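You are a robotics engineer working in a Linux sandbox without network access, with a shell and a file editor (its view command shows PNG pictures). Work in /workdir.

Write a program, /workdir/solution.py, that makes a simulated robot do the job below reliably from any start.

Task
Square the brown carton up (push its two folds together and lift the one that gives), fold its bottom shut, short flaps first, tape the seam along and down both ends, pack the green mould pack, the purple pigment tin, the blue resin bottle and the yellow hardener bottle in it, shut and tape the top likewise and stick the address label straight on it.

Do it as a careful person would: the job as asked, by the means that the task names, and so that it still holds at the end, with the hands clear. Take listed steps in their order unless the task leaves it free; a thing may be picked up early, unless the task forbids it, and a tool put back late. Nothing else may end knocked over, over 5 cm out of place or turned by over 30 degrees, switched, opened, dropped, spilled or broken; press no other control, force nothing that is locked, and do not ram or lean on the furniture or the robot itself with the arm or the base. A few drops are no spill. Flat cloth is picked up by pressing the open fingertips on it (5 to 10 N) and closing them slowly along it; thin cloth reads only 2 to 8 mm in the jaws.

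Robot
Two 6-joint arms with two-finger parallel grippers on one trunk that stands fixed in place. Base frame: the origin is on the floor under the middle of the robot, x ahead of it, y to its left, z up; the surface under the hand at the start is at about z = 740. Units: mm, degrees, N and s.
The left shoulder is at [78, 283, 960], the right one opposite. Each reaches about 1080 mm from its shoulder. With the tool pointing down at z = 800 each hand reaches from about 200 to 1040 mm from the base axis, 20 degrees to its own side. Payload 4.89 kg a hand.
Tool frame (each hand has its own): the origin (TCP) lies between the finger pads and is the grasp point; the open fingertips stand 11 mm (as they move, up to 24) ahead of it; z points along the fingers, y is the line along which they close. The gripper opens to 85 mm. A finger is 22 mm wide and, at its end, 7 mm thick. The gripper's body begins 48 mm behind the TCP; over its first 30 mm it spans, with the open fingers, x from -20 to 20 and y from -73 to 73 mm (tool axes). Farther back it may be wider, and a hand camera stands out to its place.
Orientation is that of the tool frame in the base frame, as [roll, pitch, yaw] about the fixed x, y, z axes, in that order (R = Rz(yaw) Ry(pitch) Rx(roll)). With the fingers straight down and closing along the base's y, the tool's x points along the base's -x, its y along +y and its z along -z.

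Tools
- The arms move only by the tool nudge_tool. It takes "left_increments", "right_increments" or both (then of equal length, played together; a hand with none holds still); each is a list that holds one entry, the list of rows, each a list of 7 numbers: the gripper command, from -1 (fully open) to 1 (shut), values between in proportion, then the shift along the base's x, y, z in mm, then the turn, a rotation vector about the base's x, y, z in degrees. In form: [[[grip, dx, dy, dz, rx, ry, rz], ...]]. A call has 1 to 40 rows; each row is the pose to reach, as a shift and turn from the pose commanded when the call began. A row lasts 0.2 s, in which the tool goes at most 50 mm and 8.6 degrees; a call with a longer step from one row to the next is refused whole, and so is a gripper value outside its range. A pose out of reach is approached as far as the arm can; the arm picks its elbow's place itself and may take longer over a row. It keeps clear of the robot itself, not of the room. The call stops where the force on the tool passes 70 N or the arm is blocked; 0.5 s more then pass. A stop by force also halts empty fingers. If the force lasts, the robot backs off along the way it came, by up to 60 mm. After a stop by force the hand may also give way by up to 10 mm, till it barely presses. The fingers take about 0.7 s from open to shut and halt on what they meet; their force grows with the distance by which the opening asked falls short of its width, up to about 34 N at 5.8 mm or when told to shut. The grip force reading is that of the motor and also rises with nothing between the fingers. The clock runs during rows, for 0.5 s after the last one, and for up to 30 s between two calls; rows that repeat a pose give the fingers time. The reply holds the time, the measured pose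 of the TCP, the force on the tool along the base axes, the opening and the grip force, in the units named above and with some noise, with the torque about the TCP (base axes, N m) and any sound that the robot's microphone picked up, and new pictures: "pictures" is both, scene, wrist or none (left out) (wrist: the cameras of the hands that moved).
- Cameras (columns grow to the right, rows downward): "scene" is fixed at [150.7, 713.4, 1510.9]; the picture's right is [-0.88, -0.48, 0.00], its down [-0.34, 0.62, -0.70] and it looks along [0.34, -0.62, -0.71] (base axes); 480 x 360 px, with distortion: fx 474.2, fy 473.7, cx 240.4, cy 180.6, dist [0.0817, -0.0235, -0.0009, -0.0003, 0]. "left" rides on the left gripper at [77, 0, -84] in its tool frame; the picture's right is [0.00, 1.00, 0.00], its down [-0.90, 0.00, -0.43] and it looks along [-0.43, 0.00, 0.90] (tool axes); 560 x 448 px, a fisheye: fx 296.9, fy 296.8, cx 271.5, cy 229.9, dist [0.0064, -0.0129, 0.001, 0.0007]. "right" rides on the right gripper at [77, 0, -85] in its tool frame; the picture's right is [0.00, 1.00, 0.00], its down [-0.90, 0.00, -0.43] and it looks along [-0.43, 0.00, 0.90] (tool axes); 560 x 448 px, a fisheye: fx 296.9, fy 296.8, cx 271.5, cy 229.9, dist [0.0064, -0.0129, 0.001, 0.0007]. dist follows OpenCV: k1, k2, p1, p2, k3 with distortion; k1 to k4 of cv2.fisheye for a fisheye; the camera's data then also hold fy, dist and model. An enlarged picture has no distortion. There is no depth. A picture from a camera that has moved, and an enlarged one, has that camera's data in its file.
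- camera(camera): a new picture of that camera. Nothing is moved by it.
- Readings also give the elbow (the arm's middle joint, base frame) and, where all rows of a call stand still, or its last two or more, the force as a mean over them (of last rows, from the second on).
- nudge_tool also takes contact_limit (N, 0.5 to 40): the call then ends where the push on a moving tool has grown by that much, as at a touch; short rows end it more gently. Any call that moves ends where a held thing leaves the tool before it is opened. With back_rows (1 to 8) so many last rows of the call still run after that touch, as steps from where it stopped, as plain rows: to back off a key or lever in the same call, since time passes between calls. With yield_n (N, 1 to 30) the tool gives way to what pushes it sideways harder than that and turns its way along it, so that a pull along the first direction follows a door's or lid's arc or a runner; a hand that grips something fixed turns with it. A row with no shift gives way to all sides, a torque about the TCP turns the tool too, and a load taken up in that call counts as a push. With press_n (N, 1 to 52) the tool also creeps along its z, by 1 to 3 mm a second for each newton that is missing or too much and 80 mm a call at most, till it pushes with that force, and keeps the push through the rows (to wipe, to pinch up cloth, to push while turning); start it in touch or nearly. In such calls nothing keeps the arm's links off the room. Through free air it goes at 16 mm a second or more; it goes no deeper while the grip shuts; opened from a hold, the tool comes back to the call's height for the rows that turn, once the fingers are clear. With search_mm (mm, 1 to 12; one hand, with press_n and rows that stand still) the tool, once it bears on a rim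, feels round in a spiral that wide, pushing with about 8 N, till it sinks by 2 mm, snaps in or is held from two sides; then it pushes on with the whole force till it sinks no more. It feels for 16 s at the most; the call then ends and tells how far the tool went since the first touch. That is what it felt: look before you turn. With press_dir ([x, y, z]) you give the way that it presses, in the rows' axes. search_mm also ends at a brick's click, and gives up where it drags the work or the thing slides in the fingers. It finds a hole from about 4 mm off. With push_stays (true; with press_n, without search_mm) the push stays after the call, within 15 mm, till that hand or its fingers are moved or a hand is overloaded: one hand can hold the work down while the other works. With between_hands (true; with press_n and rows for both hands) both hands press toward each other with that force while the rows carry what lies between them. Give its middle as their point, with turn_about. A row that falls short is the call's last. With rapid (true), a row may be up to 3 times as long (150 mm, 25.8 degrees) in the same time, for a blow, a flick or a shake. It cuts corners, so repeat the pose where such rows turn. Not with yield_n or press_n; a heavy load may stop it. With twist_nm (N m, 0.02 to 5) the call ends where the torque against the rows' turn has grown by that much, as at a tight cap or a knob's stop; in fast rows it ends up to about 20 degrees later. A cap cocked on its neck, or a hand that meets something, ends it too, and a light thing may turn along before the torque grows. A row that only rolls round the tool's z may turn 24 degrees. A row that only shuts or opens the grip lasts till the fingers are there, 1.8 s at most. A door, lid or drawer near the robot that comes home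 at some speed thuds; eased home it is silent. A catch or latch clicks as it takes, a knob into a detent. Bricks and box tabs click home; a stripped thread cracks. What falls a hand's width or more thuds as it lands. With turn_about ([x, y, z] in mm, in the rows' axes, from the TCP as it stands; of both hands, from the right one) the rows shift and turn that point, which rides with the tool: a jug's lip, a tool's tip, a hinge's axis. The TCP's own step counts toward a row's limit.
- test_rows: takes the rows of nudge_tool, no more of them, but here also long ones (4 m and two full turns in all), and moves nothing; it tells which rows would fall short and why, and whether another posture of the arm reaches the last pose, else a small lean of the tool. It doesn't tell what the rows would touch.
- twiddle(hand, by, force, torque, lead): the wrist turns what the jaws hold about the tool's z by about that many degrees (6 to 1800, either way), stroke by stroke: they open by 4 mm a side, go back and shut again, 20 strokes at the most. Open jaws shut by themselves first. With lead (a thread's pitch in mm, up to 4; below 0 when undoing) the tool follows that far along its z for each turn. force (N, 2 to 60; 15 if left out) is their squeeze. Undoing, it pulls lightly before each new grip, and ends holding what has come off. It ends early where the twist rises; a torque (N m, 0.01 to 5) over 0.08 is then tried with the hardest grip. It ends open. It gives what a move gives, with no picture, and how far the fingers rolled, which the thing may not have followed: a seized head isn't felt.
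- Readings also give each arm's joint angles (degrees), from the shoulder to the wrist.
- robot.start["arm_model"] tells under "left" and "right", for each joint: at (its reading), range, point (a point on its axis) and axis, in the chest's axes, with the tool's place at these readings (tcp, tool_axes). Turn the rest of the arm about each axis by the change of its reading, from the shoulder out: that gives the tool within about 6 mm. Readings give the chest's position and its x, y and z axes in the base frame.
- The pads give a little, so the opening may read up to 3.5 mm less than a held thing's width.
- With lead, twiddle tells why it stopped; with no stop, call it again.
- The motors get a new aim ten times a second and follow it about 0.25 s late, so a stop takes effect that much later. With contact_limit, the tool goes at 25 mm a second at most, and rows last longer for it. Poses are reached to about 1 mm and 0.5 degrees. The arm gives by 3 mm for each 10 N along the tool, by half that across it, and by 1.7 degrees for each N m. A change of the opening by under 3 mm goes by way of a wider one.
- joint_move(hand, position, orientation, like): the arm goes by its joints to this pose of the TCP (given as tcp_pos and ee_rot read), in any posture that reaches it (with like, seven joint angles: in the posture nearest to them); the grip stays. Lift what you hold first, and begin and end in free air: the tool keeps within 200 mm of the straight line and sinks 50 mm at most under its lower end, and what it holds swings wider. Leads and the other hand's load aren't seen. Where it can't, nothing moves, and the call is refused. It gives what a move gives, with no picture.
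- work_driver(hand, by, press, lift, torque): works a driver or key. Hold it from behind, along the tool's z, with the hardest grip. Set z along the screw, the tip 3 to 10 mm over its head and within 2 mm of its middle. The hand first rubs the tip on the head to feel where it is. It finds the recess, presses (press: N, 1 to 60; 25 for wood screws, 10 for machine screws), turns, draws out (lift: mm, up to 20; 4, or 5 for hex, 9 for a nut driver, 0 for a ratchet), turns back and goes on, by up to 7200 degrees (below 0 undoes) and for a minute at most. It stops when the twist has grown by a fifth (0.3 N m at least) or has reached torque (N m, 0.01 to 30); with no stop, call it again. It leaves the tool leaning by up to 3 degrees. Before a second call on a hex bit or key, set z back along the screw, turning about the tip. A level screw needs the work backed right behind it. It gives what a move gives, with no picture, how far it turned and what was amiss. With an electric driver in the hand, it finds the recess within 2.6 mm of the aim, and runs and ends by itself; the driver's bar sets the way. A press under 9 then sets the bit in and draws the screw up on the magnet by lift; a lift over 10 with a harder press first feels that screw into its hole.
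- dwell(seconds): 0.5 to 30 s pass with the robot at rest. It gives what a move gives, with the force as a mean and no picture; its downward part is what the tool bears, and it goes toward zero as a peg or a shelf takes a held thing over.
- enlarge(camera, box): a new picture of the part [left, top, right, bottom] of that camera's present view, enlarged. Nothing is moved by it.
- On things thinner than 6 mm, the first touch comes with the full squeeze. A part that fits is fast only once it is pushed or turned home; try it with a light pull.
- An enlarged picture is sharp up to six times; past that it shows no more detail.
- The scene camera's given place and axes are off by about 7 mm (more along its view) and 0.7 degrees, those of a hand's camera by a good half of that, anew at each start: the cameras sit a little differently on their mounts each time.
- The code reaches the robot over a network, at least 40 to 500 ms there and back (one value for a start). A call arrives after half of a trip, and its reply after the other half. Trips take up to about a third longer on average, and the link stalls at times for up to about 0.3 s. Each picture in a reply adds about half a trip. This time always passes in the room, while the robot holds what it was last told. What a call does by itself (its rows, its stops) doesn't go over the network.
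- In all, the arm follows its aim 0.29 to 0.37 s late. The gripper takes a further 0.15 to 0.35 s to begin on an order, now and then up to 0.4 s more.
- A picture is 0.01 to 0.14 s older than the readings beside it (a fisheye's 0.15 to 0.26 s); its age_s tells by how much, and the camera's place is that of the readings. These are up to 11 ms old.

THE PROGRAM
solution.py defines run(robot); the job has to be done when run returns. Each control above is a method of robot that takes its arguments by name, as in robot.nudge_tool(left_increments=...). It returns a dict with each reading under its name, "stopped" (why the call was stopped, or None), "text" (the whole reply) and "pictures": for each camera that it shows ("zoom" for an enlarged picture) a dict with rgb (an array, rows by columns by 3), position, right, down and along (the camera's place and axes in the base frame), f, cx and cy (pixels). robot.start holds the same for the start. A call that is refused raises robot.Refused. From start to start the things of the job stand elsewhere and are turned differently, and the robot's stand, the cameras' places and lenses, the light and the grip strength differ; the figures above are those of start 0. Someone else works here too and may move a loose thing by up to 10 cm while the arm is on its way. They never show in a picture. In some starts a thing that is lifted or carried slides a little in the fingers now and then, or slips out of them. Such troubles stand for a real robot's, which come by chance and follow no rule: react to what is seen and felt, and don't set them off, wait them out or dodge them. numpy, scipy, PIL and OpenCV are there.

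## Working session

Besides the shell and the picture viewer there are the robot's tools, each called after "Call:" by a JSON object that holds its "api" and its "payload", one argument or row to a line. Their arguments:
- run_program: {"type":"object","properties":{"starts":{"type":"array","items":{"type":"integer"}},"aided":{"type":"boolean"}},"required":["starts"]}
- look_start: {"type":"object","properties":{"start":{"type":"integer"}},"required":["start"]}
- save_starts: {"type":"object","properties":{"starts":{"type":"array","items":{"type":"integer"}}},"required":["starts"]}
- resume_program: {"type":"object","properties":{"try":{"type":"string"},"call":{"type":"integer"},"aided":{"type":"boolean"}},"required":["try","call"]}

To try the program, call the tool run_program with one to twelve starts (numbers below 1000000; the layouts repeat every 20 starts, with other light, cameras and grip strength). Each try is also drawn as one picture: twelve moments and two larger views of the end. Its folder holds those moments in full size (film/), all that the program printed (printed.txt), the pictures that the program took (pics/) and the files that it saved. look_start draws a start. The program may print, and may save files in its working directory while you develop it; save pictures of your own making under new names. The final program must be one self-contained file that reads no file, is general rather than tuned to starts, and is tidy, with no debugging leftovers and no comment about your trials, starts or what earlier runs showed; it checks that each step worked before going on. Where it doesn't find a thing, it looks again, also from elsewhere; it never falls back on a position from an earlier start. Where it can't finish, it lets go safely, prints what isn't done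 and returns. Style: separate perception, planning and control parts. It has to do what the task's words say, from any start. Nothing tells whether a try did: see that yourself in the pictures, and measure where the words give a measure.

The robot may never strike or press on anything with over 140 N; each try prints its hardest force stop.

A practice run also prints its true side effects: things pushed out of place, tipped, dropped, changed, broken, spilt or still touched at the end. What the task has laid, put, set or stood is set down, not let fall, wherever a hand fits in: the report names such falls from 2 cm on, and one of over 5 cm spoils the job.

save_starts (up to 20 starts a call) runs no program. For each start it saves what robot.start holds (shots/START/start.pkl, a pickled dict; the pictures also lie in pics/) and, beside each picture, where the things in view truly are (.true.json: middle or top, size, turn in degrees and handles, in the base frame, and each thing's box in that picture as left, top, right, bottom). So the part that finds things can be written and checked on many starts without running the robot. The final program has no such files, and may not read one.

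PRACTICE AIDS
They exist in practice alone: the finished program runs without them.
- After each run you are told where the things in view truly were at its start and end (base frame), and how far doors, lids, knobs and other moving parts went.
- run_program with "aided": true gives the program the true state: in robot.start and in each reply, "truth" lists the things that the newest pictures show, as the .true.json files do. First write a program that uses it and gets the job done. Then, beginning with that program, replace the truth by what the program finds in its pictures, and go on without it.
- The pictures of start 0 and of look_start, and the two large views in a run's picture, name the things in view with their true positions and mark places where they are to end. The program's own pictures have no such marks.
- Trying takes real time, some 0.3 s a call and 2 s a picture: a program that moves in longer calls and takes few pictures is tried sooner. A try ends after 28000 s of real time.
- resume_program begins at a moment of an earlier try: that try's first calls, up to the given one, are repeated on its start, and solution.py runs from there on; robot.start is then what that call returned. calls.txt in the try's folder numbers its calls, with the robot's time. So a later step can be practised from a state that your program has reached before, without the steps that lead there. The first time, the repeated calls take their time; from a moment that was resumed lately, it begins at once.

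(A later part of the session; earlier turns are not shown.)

```bash
cd /workdir; ls; cat dev.py; cat st.py; cat solution.py
```

```text
__pycache__
dev.py
geo.py
kin.py
lay.py
lib0.py
m.py
pics
runs
shots
solution.py
st.py
start0
v
import numpy as np, time, os, json, cv2, pickle
from scipy.spatial.transform import Rotation as Ro
np.set_printoptions(precision=1,suppress=True,linewidth=160)
A=np.array
def rot(rpy): return Ro.from_euler('xyz', rpy, degrees=True).as_matrix()
def rv(v): return Ro.from_rotvec(v,degrees=True).as_matrix()
def torv(R): return Ro.from_matrix(R).as_rotvec(degrees=True)
def Rx(a): return rv([a,0,0])
def Ry(a): return rv([0,a,0])
def Rz(a): return rv([0,0,a])
def unit(v): v=A(v,float); return v/np.linalg.norm(v)
D=rot([180,0,180])
def frame(z,x):
    z=unit(z); x=A(x,float); x=unit(x-z*(x@z)); return np.column_stack([x,np.cross(z,x),z])
def G(w): return float(np.clip(1-2*w/85,-1,1))
H=('left','right')
class B:
    def __init__(s, robot, cmd=None):
        s.r=robot; s.last=robot.start; s.n=0; s.t0=time.time()
        s.cmd={h:s.pose(h) for h in H}
        s.g={h:(G(s.last[h+'_opening']) if s.last[h+'_grasp_force']<5 else 1.) for h in H}
        for h in H:
            if s.last[h+'_opening']<1.5: s.g[h]=1.
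            if s.last[h+'_opening']>84: s.g[h]=-1.
        s.truth={}; s.note(s.last); s.verbose=True
    def note(s,r):
        for t in r.get('truth') or []: s.truth[t['name']]=t
    def pose(s,h): return A(s.last[h+'_tcp_pos']), rot(s.last[h+'_ee_rot'])
    def F(s,h): return A(s.last.get(h+'_mean force',s.last[h+'_ft_force']))
    def show(s,hs,tag=''):
        for h in hs:
            p,R=s.pose(h)
            print('%s t%.0f %s p%s e%s r%.1f F%s T%s o%.1f g%.0f'%(tag,s.last['clock'],h[0],p,p-s.cmd[h][0],np.linalg.norm(torv(R@s.cmd[h][1].T)),s.F(h),np.array2string(A(s.last[h+'_ft_torque']),precision=2),s.last[h+'_opening'],s.last[h+'_grasp_force']), ('STOP '+str(s.last['stopped'])) if s.last['stopped'] else '')
        for l in s.last['text'].split('\n'):
            if 'sound' in l or 'heard' in l: print('   ',l)
    def path(s,paths,v=200,w=35,hold=2,tag='',**kw):
        """paths: hand -> list of (p,R,g) (None keeps); equal lengths"""
        hs=list(paths); cur={h:(*s.cmd[h],s.g[h]) for h in hs}; rows={h:[] for h in hs}
        for k in range(len(paths[hs[0]])):
            nx={h:tuple(c if x is None else x for c,x in zip(cur[h],paths[h][k])) for h in hs}
            n=max(1,int(np.ceil(max(max(np.linalg.norm(A(nx[h][0])-cur[h][0])/(v*.2),np.linalg.norm(torv(nx[h][1]@cur[h][1].T))/(w*.2)) for h in hs)-1e-6)))
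            for h in hs:
                r=torv(nx[h][1]@cur[h][1].T)
                for i in range(1,n+1): rows[h].append((cur[h][0]+(A(nx[h][0])-cur[h][0])*i/n, rv(r*i/n)@cur[h][1], nx[h][2]))
                cur[h]=(A(nx[h][0],float),nx[h][1],nx[h][2])
        for h in hs: rows[h]+=[rows[h][-1]]*hold
        N=len(rows[hs[0]]); pic=kw.pop('pictures',None)
        for a in range(0,N,40):
            k=dict(kw)
            for h in hs:
                p0,R0=s.cmd[h]
                k[h+'_increments']=[[[float(g),*map(float,p-p0),*map(float,torv(R@R0.T))] for p,R,g in rows[h][a:a+40]]]
            if pic and a+40>=N: k['pictures']=pic
            s.last=s.r.nudge_tool(**k); s.n+=1; s.note(s.last)
            for h in hs:
                p,R,g=rows[h][min(N,a+40)-1]; s.cmd[h]=(p,R); s.g[h]=g
                if s.last['stopped'] or 'press_n' in kw or 'yield_n' in kw: s.cmd[h]=s.pose(h)
            if s.last['stopped']: break
        if s.verbose: s.show(hs,tag)
        return s.last
    def go(s,h,p=None,R=None,g=None,**kw): return s.path({h:[(p,R,g)]},**kw)
    def go2(s,l,r,**kw): return s.path({'left':[l],'right':[r]},**kw)
    def by(s,h,d,**kw): return s.go(h,s.cmd[h][0]+A(d,float),**kw)
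    def cam(s,c='scene'):
        r=s.r.camera(camera=c); s.note(r); s.lastpic=r; return r
    def angles(s,r=None):
        r=r or s.last; o=[]
        for t in r.get('truth') or []:
            if t['name']=='brown carton': o.append('C%s y%.0f t%.0f'%(A(t['centre']),t['yaw'],t['tilt']))
            elif 'brown carton' in t['name'] and 'now' in t: o.append('%s=%.0f'%(''.join(w[:2] for w in t['name'].split()[2:]),t['now']))
        print('   ',' '.join(o))
    def zoom(s,c,P,half):
        if c=='scene':
            k=s.r.start.get('pictures',{}).get('scene') or s.scene
            d=A(P)-k['position']; x,y,z=d@k['right'],d@k['down'],d@k['along']; u=k['cx']+k['f']*x/z; v=k['cy']+k['f']*y/z; W,Hh=480,360
        else:
            p,R=s.pose(c); d=R.T@(A(P)-p)-A([77,0,-84]); x,y,z=d[1],d@A([-.903,0,-.43]),d@A([-.43,0,.903])
            r=np.hypot(x,y); th=np.arctan2(r,z); u=275+297*th*x/r; v=227+297*th*y/r; W,Hh=560,448
        r=s.r.enlarge(camera=c,box=[int(max(0,u-half)),int(max(0,v-half)),int(min(W,u+half)),int(min(Hh,v+half))]); s.note(r); return r
from dev import *
Z=A([0,0,1.]); S={'left':1,'right':-1}
sin=lambda a:np.sin(np.radians(a)); cos=lambda a:np.cos(np.radians(a))
def tipz(w): return -33+np.sqrt(57.15**2-(w/2-4.9)**2)
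def edge(P,R,w,side=-1): return (P-R@A([11*side,0,tipz(w)]),R,G(w))
def square(b,C,Q,over=148):
    W=lambda x,y,z: C+Q@A([x,y,z],float); y=Q[:,1]; w=40
    RL=lambda t:Q@Rx(-t)@Rz(-90)@D; RR=Q@Rx(8)@Rz(-90)@D
    L=lambda yy,z,t=8: edge(W(0,yy,z),RL(t),w); R_=lambda yy,z: edge(W(0,yy,z),RR,w,1)
    b.go2(L(106,150),R_(-236,150)); b.go2(L(106,10),R_(-236,10),hold=0)
    dz={}
    for h in H:
        b.by(h,[0,0,-25],contact_limit=3,v=15); dz[h]=b.cmd[h][0][2]-L(0,0)[0][2]-22*sin(8); b.by(h,[0,0,2],hold=0)
    print('dz',dz)
    L=lambda yy,z,t=8: edge(W(0,yy,z+dz['left']),RL(t),w); R_=lambda yy,z: edge(W(0,yy,z+dz['right']),RR,w,1)
    b.path({'left':[L(106,3.6),L(96,3.6),L(84,3.6)],'right':[R_(-236,8),R_(-226,8),R_(-214,8)]},v=25); b.show(H,'sq')
    l=[];r=[]
    for th,sq in((8,11),(14,10),(20,7),(30,3),(40,1),(50,0),(60,0),(70,0),(78,0),(86,0)):
        s=110*(1-cos(th)); t=np.interp(th,[60,86],[8,22])
        l.append(L(96-s-sq,.6+22*sin(t),t)); r.append(R_(-95-s-132*cos(th)+sq,4+np.interp(th,[30,70,86],[134,132,130])*sin(th)))
    b.path({'left':l[:4],'right':r[:4]},v=40); b.show(H,30)
    b.path({'left':l[4:],'right':r[4:]},v=70); b.show(H,86)
    arc=lambda th,rr:R_(-95-s-rr*cos(th),4+rr*sin(th))
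    b.go('right',*arc(86,127),hold=0)
    p=b.cmd['left'][0]; b.path({'left':[(p+y*12+Z*12,None,None),(p+y*50+Z*150,None,None),(p+y*110+Z*220,None,None)]},hold=0); b.show(H,'away')
    b.path({'right':[arc(th,128) for th in (95,105,115,125,135,142,over)]},v=70); b.show(['right'],'over'); b.angles(b.cam())
    b.path({'right':[arc(th,129) for th in (142,135,125,115,105,95,90)]},v=70); b.show(['right'],'back')
    b.by('right',-y*10+Z*30,v=80); b.angles(b.cam())
    return W(0,-s,0)
def turn(b,c0,Q0,c1,Q1,sign=1,lift=142,sq=3.5):
    w=60
    def pose(h,c,Q,al,gap):
        s=S[h]; return edge(c+Q[:,1]*s*(98.5+gap),Q@Ry(al*sign)@Rx(-25*s)@Rz(-90*s)@D,w)
    both=lambda L:{h:[pose(h,*a) for a in L] for h in H}
    up=lambda c,z:A([c[0],c[1],740+z])
    b.path(both([(up(c0,230),Q0,-45,40),(c0,Q0,-45,25)]),hold=0)
    b.path(both([(c0,Q0,-45,-sq)]),v=40); b.show(H,'squeeze')
    r=torv(Q1@Q0.T)
    b.path(both([(up(c0,lift-25),Q0,-45,-sq)]+[(up(c0+(c1-c0)*k/9,lift),rv(r*k/9)@Q0,-45+10*k,-sq) for k in range(1,10)]+[(c1+Z*6,Q1,45,-sq)]),v=100,w=25); b.show(H,'turned')
    b.path(both([(c1-Z*1,Q1,45,-sq)]),v=20); b.show(H,'down'); b.angles(b.cam())
    b.path(both([(c1,Q1,45,6),(c1,Q1,45,25)]),v=60,hold=0)
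    b.path(both([(up(c1,270),Q1,0,45)]),hold=0)
import sys; sys.path.insert(0,'/workdir')
from st import *
def run(robot):
    b=B(robot); b.verbose=False
    t=b.truth['brown carton']; C=A(t['centre'],float); C[2]=740; Q=Rz(t['yaw']+90)
    square(b,C,Q)
    t=b.truth['brown carton']; print(t)
    c=A(b.truth['brown carton back wall']['centre'],float); c[2]=740+68.5
    turn(b,c,Q,A([410,70,740+116.]),np.eye(3))
    r=b.cam(); b.angles(r)
    for t in r['truth']:
        if 'brown' in t['name']: print(t['name'][13:],t.get('centre'),t.get('pivot'))
    print(time.time()-b.t0)
```

```bash
cd /workdir; cat kin.py; cat geo.py; cat lay.py; cat runs/013_start9/printed.txt | tail -60; cat runs/013_start9/calls.txt
```

```text
from dev import *
M=pickle.load(open('/workdir/shots/0/start.pkl','rb'))['arm_model']
CH=A([0,0,960.]); J=[0,1,3,4,5,6]
def fk(h,q,full=False):
    m=M[h]; R=np.eye(3); t=np.zeros(3); pts=[]; ax=[]
    for j,a in zip(J,q):
        p=A(m['point'][j]); w=unit(m['axis'][j])
        pts.append(R@p+t+CH); ax.append(R@w)
        Q=rv(w*(a-m['at'][j])); t=t+R@(p-Q@p); R=R@Q
    P=R@A(m['tcp'])+t+CH; T=R@A(m['tool_axes']).T
    return (P,T,A(pts),A(ax)) if full else (P,T)
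Q0={'left':A([0,0,105,105,90,0.]),'right':A([0,0,105,105,90,0.])}
def ik(h,p,R,q=None):
    q=A(Q0[h] if q is None else q,float)
    p0,R0=fk(h,q); r=torv(R@R0.T); n=int(max(np.linalg.norm(p-p0)/60,np.linalg.norm(r)/12))+1
    for k in list(range(1,n+1))+[n]*4:
        pp=p0+(p-p0)*k/n; RR=rv(r*k/n)@R0
        for it in range(2):
            P,T,pts,ax=fk(h,q,True)
            e=np.r_[pp-P,np.radians(torv(RR@T.T))*200]
            Jm=np.vstack([np.cross(ax,P-pts).T,ax.T*200])
            q=q+np.degrees(Jm.T@np.linalg.solve(Jm@Jm.T+4*np.eye(6),e))
    P,T=fk(h,q)
    return q,np.linalg.norm(P-p)+np.linalg.norm(torv(R@T.T))
def margin(h,q):
    r=A(M[h]['range'])[J]; return np.min(np.minimum(q-r[:,0],r[:,1]-q))
def caps(h,q):
    P,T,pt,ax=fk(h,q,True); n=ax[1]; s=1 if h=='left' else -1
    n=unit(pt[1]-pt[0]); el=pt[2]; el2=el+n*131; w1=pt[3]; w2=pt[4]; w3=w2+(pt[5]-w2)*0
    z=T[:,2]; c=P-z*242
    return [(pt[0]-A([0,0,160]),pt[0]+A([0,0,10]),62),(pt[0],pt[1]+n*10,62),(pt[1],el2,52),(el2+n*10,el,60),(el,w1,42),(w1-n*20,w1+n*70,42),(w2-unit(c-w2)*15,w2+unit(c-w2)*50,42),(c-z*15,P-z*150,42),(P-z*150,P-z*100,38),(P+T@A([40,0,-105]),P+T@A([82,0,-98]),22),(P+T@A([0,-50,-60]),P+T@A([0,50,-60]),22),(P-z*50,P+z*10,12)]
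def segd(a,b,c,d):
    t=np.linspace(0,1,12)[:,None]; X=a+(b-a)*t; u=d-c; s=np.clip((X-c)@u/(u@u),0,1)[:,None]
    return np.linalg.norm(X-c-u*s,axis=1).min()
def gap(ql,qr):
    return min((segd(a,b,c,d)-r-r2,i,j) for i,(a,b,r) in enumerate(caps('left',ql)) for j,(c,d,r2) in enumerate(caps('right',qr)))
def low(h,q): return min((min(a[2],b[2])-r,i) for i,(a,b,r) in enumerate(caps(h,q)) if 3<i<9)
def rep(h,p,R,q=None):
    q,e=ik(h,A(p,float),R,q); print(h,q,'err %.1f margin %.0f low %.0f/%d'%(e,margin(h,q),*low(h,q)),'w1',fk(h,q,True)[2][3]); return q
if __name__=='__main__':
    print(fk('left',[-21.6,7.5,123.6,127.5,80.6,-112.0])[0],[529.1,419,879.4]); print(fk('right',[27.5,10,133.7,170.7,103.5,24.2])[0],[469.6,-119.4,898.6])
    rep('left',[450,220,760],Rx(-45)@Rz(-90)@D)
    rep('right',[450,-100,760],Rx(45)@Rz(90)@D)
    rep('left',[450,100,1050],Ry(-90)@D)
    rep('left',[450,100,1050],Ry(-45)@D)
from dev import *
def load(f):
    c=json.load(open(f[:-4]+'.json'))
    for k in ('position','right','down','along'): c[k]=A(c[k],float)
    c['rgb']=cv2.imread(f)[:,:,::-1].copy(); return c
def proj(c,P):
    d=P-c['position']; x,y,z=d@c['right'],d@c['down'],d@c['along']
    m=c.get('model')
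    if m=='fisheye':
        r=np.hypot(x,y)+1e-9; t=np.arctan2(r,z); k=c['dist']; t=t*(1+k[0]*t**2+k[1]*t**4+k[2]*t**6+k[3]*t**8); x,y=t*x/r,t*y/r
    else:
        x,y=x/z,y/z
        if m=='radial':
            k=c['dist']; r2=x*x+y*y; s=1+k[0]*r2+k[1]*r2*r2; x,y=x*s+2*k[2]*x*y+k[3]*(r2+2*x*x),y*s+k[2]*(r2+2*y*y)+2*k[3]*x*y
    return np.stack([c['cx']+c['f']*x,c['cy']+c.get('fy',c['f'])*y],-1)
def ray(c,u,v):
    x,y=(u-c['cx'])/c['f'],(v-c['cy'])/c.get('fy',c['f']); z=1
    if c.get('model')=='fisheye':
        r=np.hypot(x,y); t=r; k=c['dist']
        for i in range(5): t=r/(1+k[0]*t**2+k[1]*t**4+k[2]*t**6+k[3]*t**8)
        x,y,z=np.sin(t)*x/r,np.sin(t)*y/r,np.cos(t)
    return unit(x*c['right']+y*c['down']+z*c['along'])
def onz(c,u,v,z):
    d=ray(c,u,v); return c['position']+d*(z-c['position'][2])/d[2]
def tri(obs):
    M=np.zeros((3,3)); b=np.zeros(3)
    for c,u,v in obs:
        d=ray(c,u,v); N=np.eye(3)-np.outer(d,d); M+=N; b+=N@c['position']
    return np.linalg.solve(M,b)
def ortho(c,O,ex,ey,xr,yr,s,grid=10):
    xs=np.arange(xr[0],xr[1],1/s); ys=np.arange(yr[1],yr[0],-1/s)
    P=A(O,float)+xs[None,:,None]*A(ex,float)+ys[:,None,None]*A(ey,float); uv=proj(c,P).astype(np.float32)
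    im=cv2.remap(c['rgb'],uv[...,0],uv[...,1],cv2.INTER_CUBIC)
    if grid:
        for x in range(int(np.ceil(xr[0]/grid))*grid,xr[1],grid):
            for y in range(int(np.ceil(yr[0]/grid))*grid,yr[1],grid): cv2.circle(im,(int((x-xr[0])*s),int((yr[1]-y)*s)),2 if x%50==0 and y%50==0 else 1,(0,255,255) if x and y else (255,0,0),-1)
    return im
def save(f,im): cv2.imwrite(f,im[:,:,::-1])
from dev import *
import glob
def layout(s):
    T={}
    for f in glob.glob(f'/workdir/shots/{s}/pics/*.true.json'):
        for t in json.load(open(f))['things']: T[t['name']]=t
    i=T['brown carton inside']; Q=Rz(i['yaw']+90); C=A([*i['top'][:2],740.])+Q@A([45,0,0])
    return T,C,Q
if __name__=='__main__':
  W=np.full((4*400,5*400,3),255,np.uint8)
  for s in range(20):
    T,C,Q=layout(s); im=W[s//5*400:s//5*400+400,s%5*400:s%5*400+400]
    px=lambda p:(int(220-p[1]*.4),int(400-(p[0]-50)*.4))
    def box(c,yaw,sx,sy,col):
        cv2.polylines(im,[A([px(A(c)+Rz(yaw)@A([a*sx/2,b*sy/2,0])) for a,b in((1,1),(1,-1),(-1,-1),(-1,1))])],True,col,1,cv2.LINE_AA)
    yaw=T['brown carton inside']['yaw']; box(C+Q@A([0,-65,0]),yaw,320,232,(150,90,0)); box(C+Q@A([0,-65,0]),yaw,320,101,(150,90,0))
    o=[]
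    for n,t in T.items():
        if 'size' not in t or 'brown' in n: continue
        col={'gre':(0,150,0),'pur':(150,0,150),'blu':(0,0,255),'yel':(200,180,0)}.get(n[:3],(90,90,90))
        if n=='red tape gun':
            g=lambda x,y:A(t['centre'])+Rz(t['yaw'])@A([x,y,0]); cv2.circle(im,px(g(36,8)),22,(255,0,0)); cv2.circle(im,px(g(141,-51)),5,(255,0,0)); box(g(-90,-18),t['yaw'],125,22,(255,0,0))
        else: box(t['centre'],t['yaw'],*t['size'][:2],col)
        if n[:3] in('gre','pur','blu','yel'): o.append(n[:3]+str((Q.T@(A(t['centre'])-C)+[0,65,0])[:2].round().astype(int)))
    for y in(420,-420): cv2.circle(im,px([60,y]),25,(0,0,0))
    cv2.putText(im,str(s),(5,20),0,.7,(0,0,0)); cv2.rectangle(im,(0,0),(399,399),(0,0,0))
  cv2.imwrite('v/a.png',W[:,:,::-1])
dz {'left': np.float64(0.16528156775025504), 'right': np.float64(0.2652815677502778)}
sq t14 l p[463.7 220.  767.5] e[6.5 6.7 3.4] r1.8 F[16.5 24.9  3.3] T[ 0.49 -0.2  -0.18] o40.7 g0 
sq t14 r p[264.2 -61.8 766.9] e[-6.  -8.1 -1.7] r1.7 F[-16.4 -25.2   4.8] T[-0.39  0.3  -0.06] o40.2 g1 
30 t17 l p[455.9 210.  764.2] e[2.  1.4 0. ] r0.6 F[ 3.7  5.2 -1.3] T[ 0.11 -0.08 -0.03] o40.7 g0 
30 t17 r p[264.8 -61.2 831.4] e[-1.4 -1.7 -0.2] r0.3 F[-3.6 -5.9  1.1] T[-0.06  0.05 -0.03] o40.2 g1 
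86 t20 l p[408.1 142.5 764.8] e[ 0.1 -0.5 -0.6] r0.0 F[1.3 1.8 1.3] T[ 0.05  0.04 -0.02] o40.7 g0 
86 t20 r p[273.7 -48.1 894.4] e[-0.8 -0.5  0.1] r0.1 F[-0.9 -1.5  0.7] T[-0.03  0.04  0.03] o40.2 g0 
away t24 l p[470.2 231.4 986. ] e[-0.9 -1.7  0.6] r0.1 F[-0.4 -0.4  0.2] T[-0.01  0.04  0.01] o40.7 g0 
away t24 r p[274.9 -47.3 893.9] e[0.2 0.  2.6] r0.2 F[-3.1 -1.3  7.1] T[0.06 0.05 0.06] o40.2 g0 
over t28 r p[341.5  48.5 856.1] e[-0.6 -0.3 23.6] r1.7 F[-10.6 -14.3  53.2] T[ 0.22 -0.28 -0.05] o45.5 g16 
    C[352.  62. 742.] y-125 t0 riwa=135 ribofl=0 ritofl=-0 bawa=45 babofl=0 batofl=0 frbofl=0 frtofl=0 lewa=135
back t30 r p[330.4  31.9 861. ] e[0. 0. 0.] r0.0 F[-0.9 -0.4  0.8] T[ 0.    0.   -0.01] o38.7 g0 STOP stopped in row 6 (right hand): the held thing left the tool; the commanded pose is now the measured one
    C[369.  88. 742.] y-125 t0 riwa=104 bawa=76 ribofl=0 ritofl=-0 babofl=0 batofl=0 frbofl=0 frtofl=0 lewa=104
{'name': 'brown carton', 'centre': [369.0, 88.0, 742.0], 'size': [190.0, 101.0, 4.0], 'yaw': -125.0, 'tilt': 0, 'foot_top_z': [740.0, 743.0]}
squeeze t36 l p[454.1 209.2 985.9] e[  8.4  -3.  168.9] r41.5 F[ 0.2 -0.5  0.1] T[-0.03  0.02  0.01] o60.4 g0 
squeeze t36 r p[340.6  43.3 895.9] e[24.2 15.8 78.9] r159.0 F[-0.2 -0.2  0.6] T[-0.04 -0.04 -0.02] o59.7 g0 
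turned t43 l p[ 427.3  179.5 1040.2] e[  8.8  -3.2 169.7] r41.3 F[-0.1 -0.  -0.2] T[ 0.02 -0.03 -0.03] o60.4 g0 
turned t43 r p[443.  -26.9 948. ] e[24.5 15.8 77.5] r158.8 F[-0.1 -0.1 -0.2] T[-0.01  0.   -0.02] o59.7 g0 
down t44 l p[ 427.2  179.6 1032.5] e[  8.7  -3.1 169. ] r41.3 F[-0.   0.1  0.1] T[-0.01 -0.03 -0.01] o60.4 g0 
down t44 r p[442.6 -25.9 941.2] e[24.1 16.8 77.7] r158.8 F[-0.1 -0.2 -0.3] T[0.01 0.03 0.  ] o59.7 g0 
    C[370.  93. 742.] y-126 t0 batofl=0 ritofl=-0 bawa=94 riwa=86 letofl=-0 babofl=0 frtofl=0 lewa=86 lebofl=-0
    C[370.  93. 742.] y-126 t0 batofl=0 bawa=94 ritofl=-0 riwa=86 babofl=0 letofl=-0 ribofl=0 frtofl=0 lewa=86
 [370.0, 93.0, 742.0] None
inside None None
back top flap [433.0, 36.0, 875.0] [406.0, 56.0, 875.0]
back wall [365.0, 86.0, 875.0] [309.0, 10.0, 873.0]
right top flap [375.0, -36.0, 808.0] [348.0, -16.0, 808.0]
right wall [310.0, 12.0, 808.0] [314.0, 16.0, 743.0]
back bottom flap [298.0, 136.0, 875.0] [324.0, 116.0, 875.0]
left top flap [490.0, 120.0, 809.0] [463.0, 140.0, 809.0]
right bottom flap [246.0, 59.0, 808.0] [273.0, 39.0, 808.0]
front top flap [438.0, 43.0, 742.0] [411.0, 63.0, 742.0]
left wall [425.0, 167.0, 809.0] [422.0, 162.0, 873.0]
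98.38785982131958
1 4.8 s nudge_tool
2 6.3 s nudge_tool
3 8.0 s nudge_tool
4 8.9 s nudge_tool
5 10.5 s nudge_tool
6 11.5 s nudge_tool
7 13.9 s nudge_tool
8 17.0 s nudge_tool
9 20.2 s nudge_tool
10 21.1 s nudge_tool
11 23.5 s nudge_tool
12 28.0 s nudge_tool
13 28.1 s camera
14 29.8 s nudge_tool
15 32.0 s nudge_tool
16 32.1 s camera
17 33.4 s nudge_tool
18 35.5 s nudge_tool
19 42.9 s nudge_tool
20 44.5 s nudge_tool
21 44.6 s camera
22 46.0 s nudge_tool
23 48.2 s nudge_tool
24 48.3 s camera
```

```bash
cd /workdir; ls runs/013_start9 runs/013_start9/*; python3 lay.py; cat v/truth.txt | head -60
```

```text
runs/013_start9/calls.txt
runs/013_start9/film.png
runs/013_start9/printed.txt
runs/013_start9/solution.py

runs/013_start9:
calls.txt
film
film.png
pics
printed.txt
solution.py

runs/013_start9/film:
00_0s.png
01_6s.png
02_12s.png
03_17s.png
04_24s.png
05_28s.png
06_28s.png
07_32s.png
08_43s.png
09_45s.png
10_48s.png
11_48s.png

runs/013_start9/pics:
000_left.json
000_left.png
000_right.json
000_right.png
000_scene.json
000_scene.png
017_scene.json
017_scene.png
020_scene.json
020_scene.png
026_scene.json
026_scene.png
029_scene.json
029_scene.png
== brown carton 18
   0 {'centre': [426.0, 125.0, 742.0], 'size': [190.0, 101.0, 4.0], 'yaw': -96.0, 'tilt': 0, 'foot_top_z': [740.0, 743.0]}
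   1 {'centre': [447.0, 82.0, 742.0], 'size': [190.0, 101.0, 4.0], 'yaw': -90.0, 'tilt': 0, 'foot_top_z': [740.0, 743.0]}
   2 {'centre': [531.0, 69.0, 742.0], 'size': [190.0, 101.0, 4.0], 'yaw': -175.0, 'tilt': 0, 'foot_top_z': [740.0, 743.0]}
   3 {'centre': [484.0, 70.0, 742.0], 'size': [190.0, 101.0, 4.0], 'yaw': -93.0, 'tilt': 0, 'foot_top_z': [740.0, 743.0]}
   4 {'centre': [441.0, 20.0, 742.0], 'size': [190.0, 101.0, 4.0], 'yaw': -106.0, 'tilt': 0, 'foot_top_z': [740.0, 743.0]}
   5 {'centre': [495.0, 154.0, 742.0], 'size': [190.0, 101.0, 4.0], 'yaw': -84.0, 'tilt': 0, 'foot_top_z': [740.0, 743.0]}
   6 {'centre': [452.0, -28.0, 742.0], 'size': [190.0, 101.0, 4.0], 'yaw': -125.0, 'tilt': 0, 'foot_top_z': [740.0, 743.0]}
   7 {'centre': [353.0, 8.0, 742.0], 'size': [190.0, 101.0, 4.0], 'yaw': -76.0, 'tilt': 0, 'foot_top_z': [740.0, 743.0]}
   8 {'centre': [442.0, 194.0, 742.0], 'size': [190.0, 101.0, 4.0], 'yaw': -93.0, 'tilt': 0, 'foot_top_z': [740.0, 743.0]}
   9 {'centre': [401.0, 133.0, 742.0], 'size': [190.0, 101.0, 4.0], 'yaw': -125.0, 'tilt': 0, 'foot_top_z': [740.0, 743.0]}
   10 {'centre': [474.0, 111.0, 742.0], 'size': [190.0, 101.0, 4.0], 'yaw': -87.0, 'tilt': 0, 'foot_top_z': [740.0, 743.0]}
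   11 {'centre': [679.0, 92.0, 742.0], 'size': [190.0, 101.0, 4.0], 'yaw': -82.0, 'tilt': 0, 'foot_top_z': [740.0, 743.0]}
   13 {'centre': [522.0, 211.0, 742.0], 'size': [190.0, 101.0, 4.0], 'yaw': -84.0, 'tilt': 0, 'foot_top_z': [740.0, 743.0]}
   14 {'centre': [392.0, 197.0, 742.0], 'size': [190.0, 101.0, 4.0], 'yaw': -113.0, 'tilt': 0, 'foot_top_z': [740.0, 743.0]}
   15 {'centre': [531.0, 115.0, 742.0], 'size': [190.0, 101.0, 4.0], 'yaw': -62.0, 'tilt': 0, 'foot_top_z': [740.0, 743.0]}
   17 {'centre': [504.0, 107.0, 742.0], 'size': [190.0, 101.0, 4.0], 'yaw': -101.0, 'tilt': 0, 'foot_top_z': [740.0, 743.0]}
   18 {'centre': [498.0, 145.0, 742.0], 'size': [190.0, 101.0, 4.0], 'yaw': -71.0, 'tilt': 0, 'foot_top_z': [740.0, 743.0]}
   19 {'centre': [451.0, 26.0, 742.0], 'size': [190.0, 101.0, 4.0], 'yaw': -84.0, 'tilt': 0, 'foot_top_z': [740.0, 743.0]}
== green mould pack 20
   0 {'centre': [290.0, -169.0, 761.0], 'size': [55.0, 55.0, 42.0], 'yaw': -87.0, 'tilt': 0, 'foot_top_z': [740.0, 782.0]}
   1 {'centre': [417.0, -212.0, 761.0], 'size': [55.0, 55.0, 42.0], 'yaw': 111.0, 'tilt': 0, 'foot_top_z': [740.0, 782.0]}
   2 {'centre': [449.0, -122.0, 761.0], 'size': [55.0, 55.0, 42.0], 'yaw': 175.0, 'tilt': 0, 'foot_top_z': [740.0, 782.0]}
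   3 {'centre': [357.0, -225.0, 761.0], 'size': [55.0, 55.0, 42.0], 'yaw': -91.0, 'tilt': 0, 'foot_top_z': [740.0, 782.0]}
   4 {'centre': [390.0, -250.0, 761.0], 'size': [55.0, 55.0, 42.0], 'yaw': -125.0, 'tilt': 0, 'foot_top_z': [740.0, 782.0]}
   5 {'centre': [448.0, -148.0, 761.0], 'size': [55.0, 55.0, 42.0], 'yaw': -98.0, 'tilt': 0, 'foot_top_z': [740.0, 782.0]}
   6 {'centre': [574.0, -193.0, 761.0], 'size': [55.0, 55.0, 42.0], 'yaw': 1.0, 'tilt': 0, 'foot_top_z': [740.0, 782.0]}
   7 {'centre': [411.0, -268.0, 761.0], 'size': [55.0, 55.0, 42.0], 'yaw': -83.0, 'tilt': 0, 'foot_top_z': [740.0, 782.0]}
   8 {'centre': [293.0, -125.0, 761.0], 'size': [55.0, 55.0, 42.0], 'yaw': -169.0, 'tilt': 0, 'foot_top_z': [740.0, 782.0]}
   9 {'centre': [342.0, -155.0, 761.0], 'size': [55.0, 55.0, 42.0], 'yaw': 23.0, 'tilt': 0, 'foot_top_z': [740.0, 782.0]}
   10 {'centre': [665.0, -31.0, 761.0], 'size': [55.0, 55.0, 42.0], 'yaw': 99.0, 'tilt': 0, 'foot_top_z': [740.0, 782.0]}
   11 {'centre': [701.0, -196.0, 761.0], 'size': [55.0, 55.0, 42.0], 'yaw': -93.0, 'tilt': 0, 'foot_top_z': [740.0, 782.0]}
   12 {'centre': [430.0, -161.0, 761.0], 'size': [55.0, 55.0, 42.0], 'yaw': 30.0, 'tilt': 0, 'foot_top_z': [740.0, 782.0]}
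   13 {'centre': [367.0, -32.0, 761.0], 'size': [55.0, 55.0, 42.0], 'yaw': -60.0, 'tilt': 0, 'foot_top_z': [740.0, 782.0]}
   14 {'centre': [351.0, -91.0, 761.0], 'size': [55.0, 55.0, 42.0], 'yaw': -99.0, 'tilt': 0, 'foot_top_z': [740.0, 782.0]}
   15 {'centre': [482.0, -159.0, 761.0], 'size': [55.0, 55.0, 42.0], 'yaw': -86.0, 'tilt': 0, 'foot_top_z': [740.0, 782.0]}
   16 {'centre': [725.0, -134.0, 761.0], 'size': [55.0, 55.0, 42.0], 'yaw': -34.0, 'tilt': 0, 'foot_top_z': [740.0, 782.0]}
   17 {'centre': [359.0, -163.0, 761.0], 'size': [55.0, 55.0, 42.0], 'yaw': 109.0, 'tilt': 0, 'foot_top_z': [740.0, 782.0]}
   18 {'centre': [589.0, -123.0, 761.0], 'size': [55.0, 55.0, 42.0], 'yaw': 168.0, 'tilt': 0, 'foot_top_z': [740.0, 782.0]}
   19 {'centre': [480.0, -241.0, 761.0], 'size': [55.0, 55.0, 42.0], 'yaw': 111.0, 'tilt': 0, 'foot_top_z': [740.0, 782.0]}
== brown carton inside 20
   0 {'top': [381.0, 129.0, 808.0], 'size': [178.0, 118.0], 'yaw': -96.0}
   1 {'top': [402.0, 82.0, 808.0], 'size': [178.0, 118.0], 'yaw': -90.0}
   2 {'top': [527.0, 113.0, 808.0], 'size': [178.0, 118.0], 'yaw': -175.0}
   3 {'top': [440.0, 72.0, 808.0], 'size': [178.0, 118.0], 'yaw': -93.0}
   4 {'top': [398.0, 32.0, 808.0], 'size': [178.0, 118.0], 'yaw': -106.0}
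   5 {'top': [450.0, 149.0, 808.0], 'size': [178.0, 118.0], 'yaw': -84.0}
   6 {'top': [416.0, -2.0, 808.0], 'size': [178.0, 118.0], 'yaw': -125.0}
   7 {'top': [310.0, -3.0, 808.0], 'size': [178.0, 118.0], 'yaw': -76.0}
   8 {'top': [397.0, 196.0, 808.0], 'size': [178.0, 118.0], 'yaw': -93.0}
   9 {'top': [364.0, 159.0, 808.0], 'size': [178.0, 118.0], 'yaw': -125.0}
   10 {'top': [429.0, 109.0, 808.0], 'size': [178.0, 118.0], 'yaw': -87.0}
   11 {'top': [635.0, 86.0, 808.0], 'size': [178.0, 118.0], 'yaw': -82.0}
   12 {'top': [502.0, 137.0, 808.0], 'size': [178.0, 118.0], 'yaw': -108.0}
   13 {'top': [478.0, 206.0, 808.0], 'size': [178.0, 118.0], 'yaw': -84.0}
   14 {'top': [351.0, 215.0, 808.0], 'size': [178.0, 118.0], 'yaw': -113.0}
   15 {'top': [491.0, 94.0, 808.0], 'size': [178.0, 118.0], 'yaw': -62.0}
   16 {'top': [594.0, 123.0, 808.0], 'size': [178.0, 118.0], 'yaw': -105.0}
   17 {'top': [460.0, 116.0, 808.0], 'size': [178.0, 118.0], 'yaw': -101.0}
   18 {'top': [456.0, 130.0, 808.0], 'size': [178.0, 118.0], 'yaw': -71.0}
```

View /workdir/v/a.png

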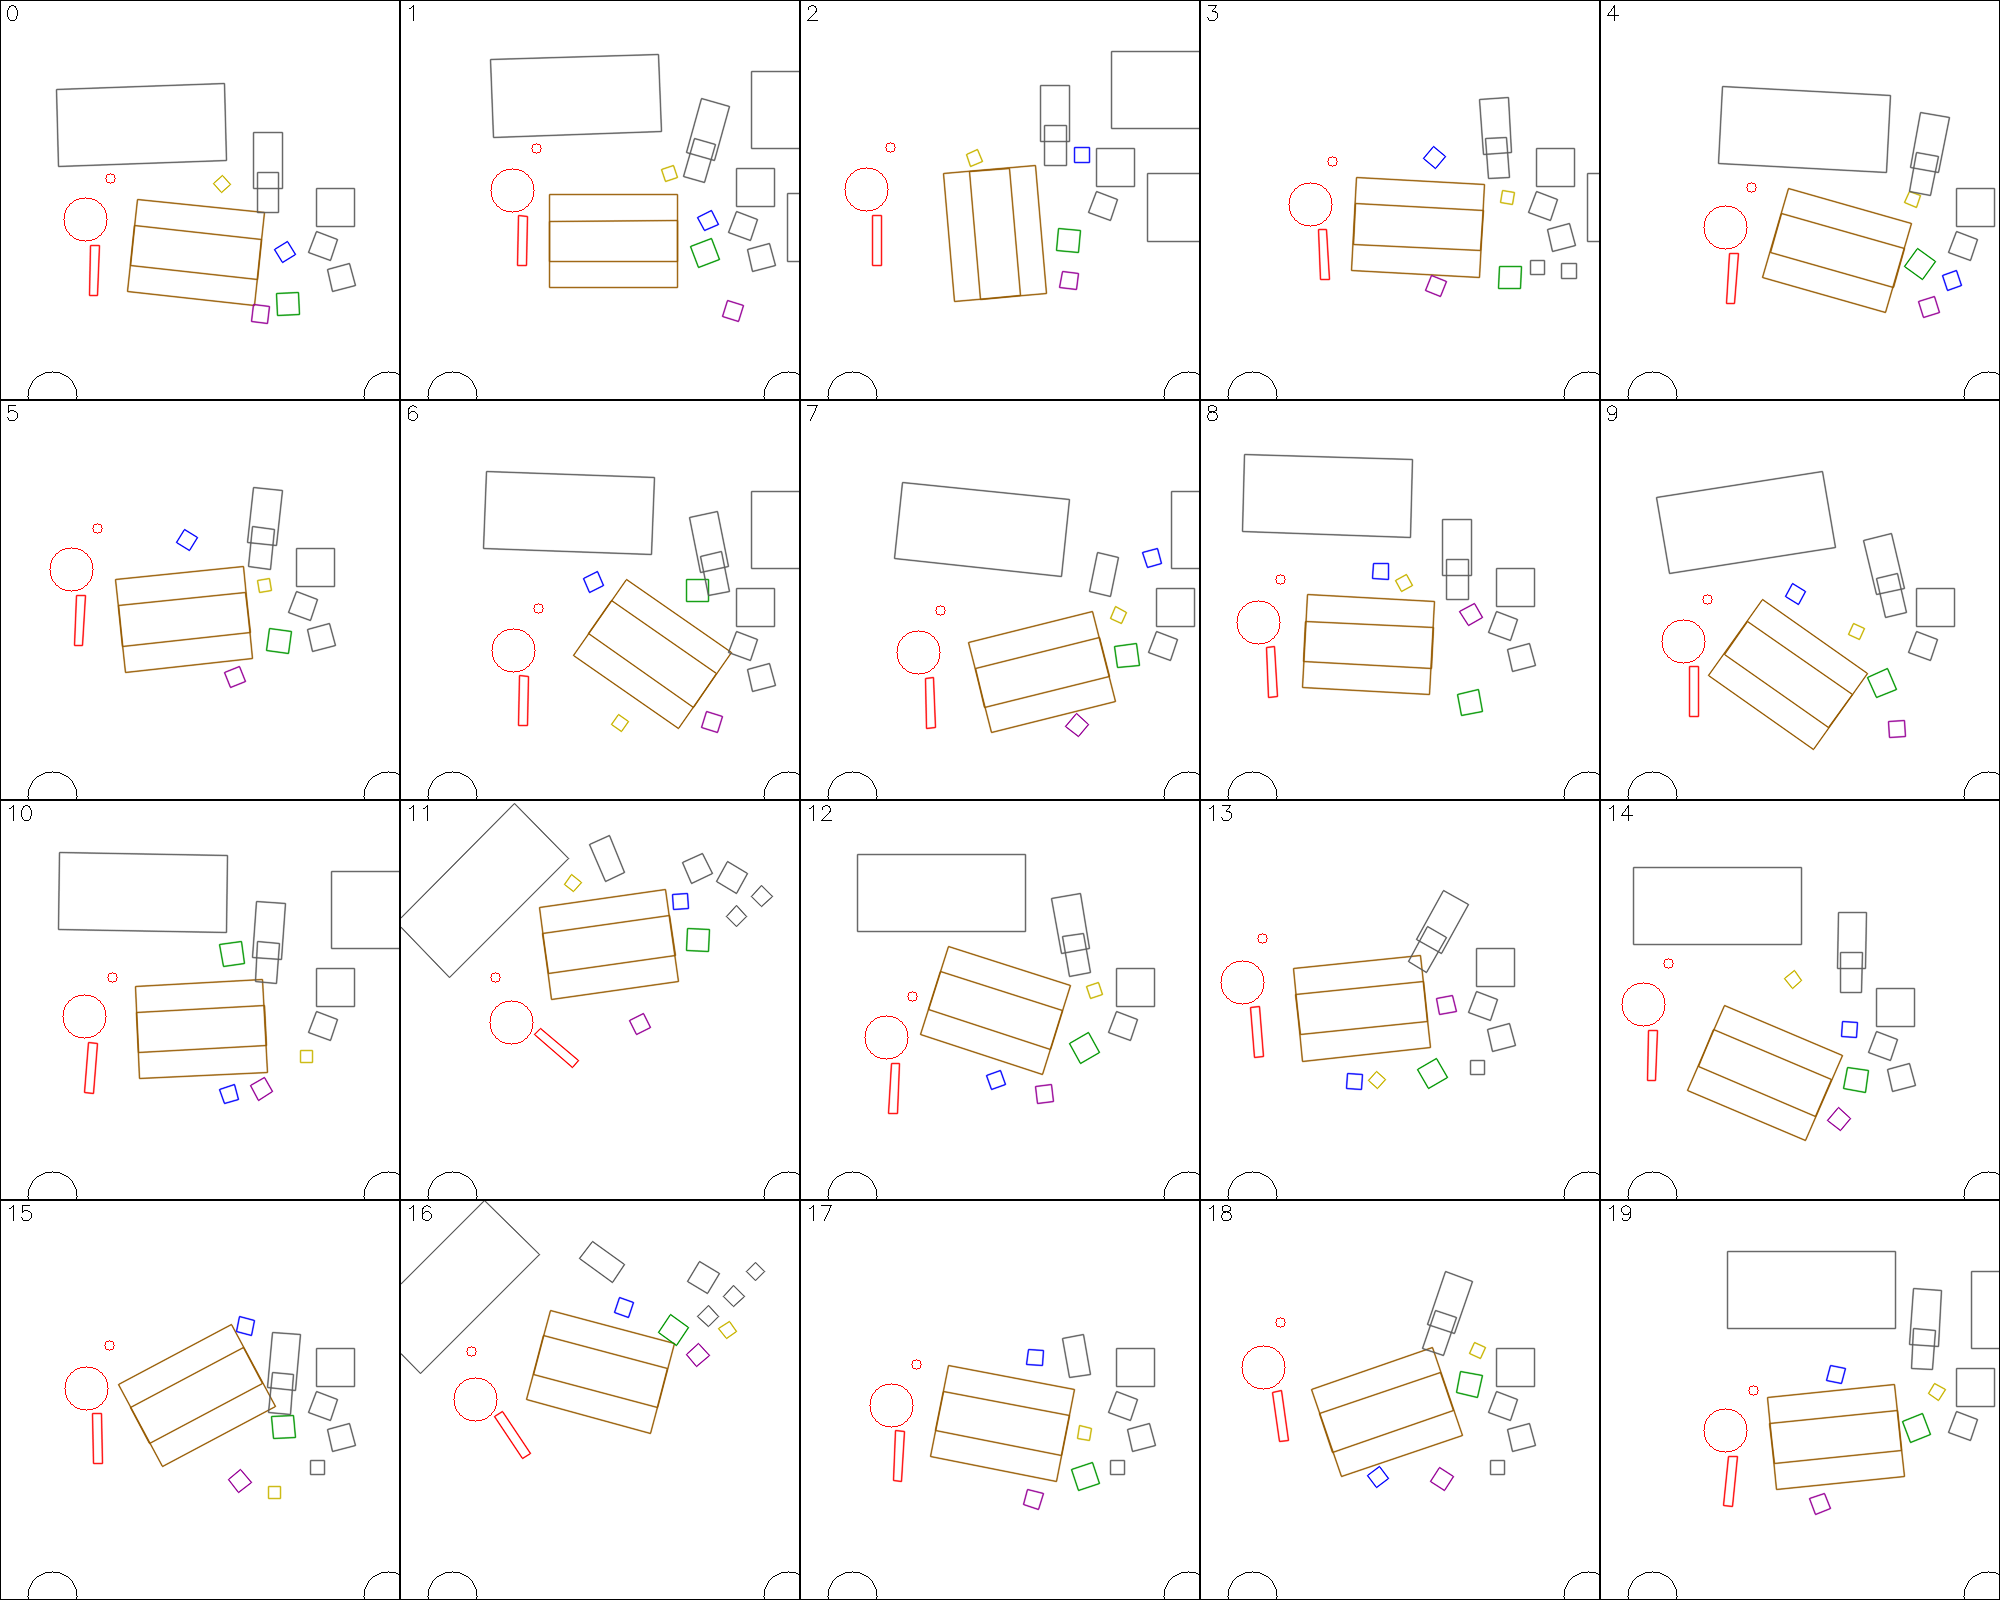

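```bash
cd /workdir; ls -lt v | head -40; ls runs; grep -A3 -i "gun\|tape" v/truth.txt | head -40
```

```text
total 8408
-rw-r--r-- 1 agent agent  470044 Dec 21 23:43 a.png
-rw-r--r-- 1 agent agent 1732329 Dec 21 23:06 b.png
-rw-r--r-- 1 agent agent  338478 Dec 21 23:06 z6.png
-rw-r--r-- 1 agent agent  318469 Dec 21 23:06 z5.png
-rw-r--r-- 1 agent agent  334280 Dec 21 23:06 z4.png
-rw-r--r-- 1 agent agent  324458 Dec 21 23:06 z3.png
-rw-r--r-- 1 agent agent  366952 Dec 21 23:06 z2.png
-rw-r--r-- 1 agent agent   34148 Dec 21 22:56 truth.txt
-rw-r--r-- 1 agent agent 2349493 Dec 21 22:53 scenes1.png
-rw-r--r-- 1 agent agent 2324795 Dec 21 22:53 scenes0.png
002_start1
003_start0
004_start0
005_start8
006_start9
007_start9
008_start5
009_start9
010_start9
011_start9
012_start9
013_start9
== red tape gun 20
   0 {'centre': [464.0, 329.0, 769.0], 'size': [307.0, 125.0, 58.0], 'yaw': -2.0, 'tilt': 0, 'foot_top_z': [740.0, 798.0], 'handles': [[370.0, 315.0, 769.0]]}
   1 {'centre': [538.0, 261.0, 769.0], 'size': [307.0, 125.0, 58.0], 'yaw': -1.0, 'tilt': 0, 'foot_top_z': [740.0, 798.0], 'handles': [[444.0, 246.0, 769.0]]}
   2 {'centre': [540.0, 376.0, 769.0], 'size': [307.0, 125.0, 58.0], 'yaw': 0.0, 'tilt': 0, 'foot_top_z': [740.0, 798.0], 'handles': [[447.0, 358.0, 769.0]]}
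```

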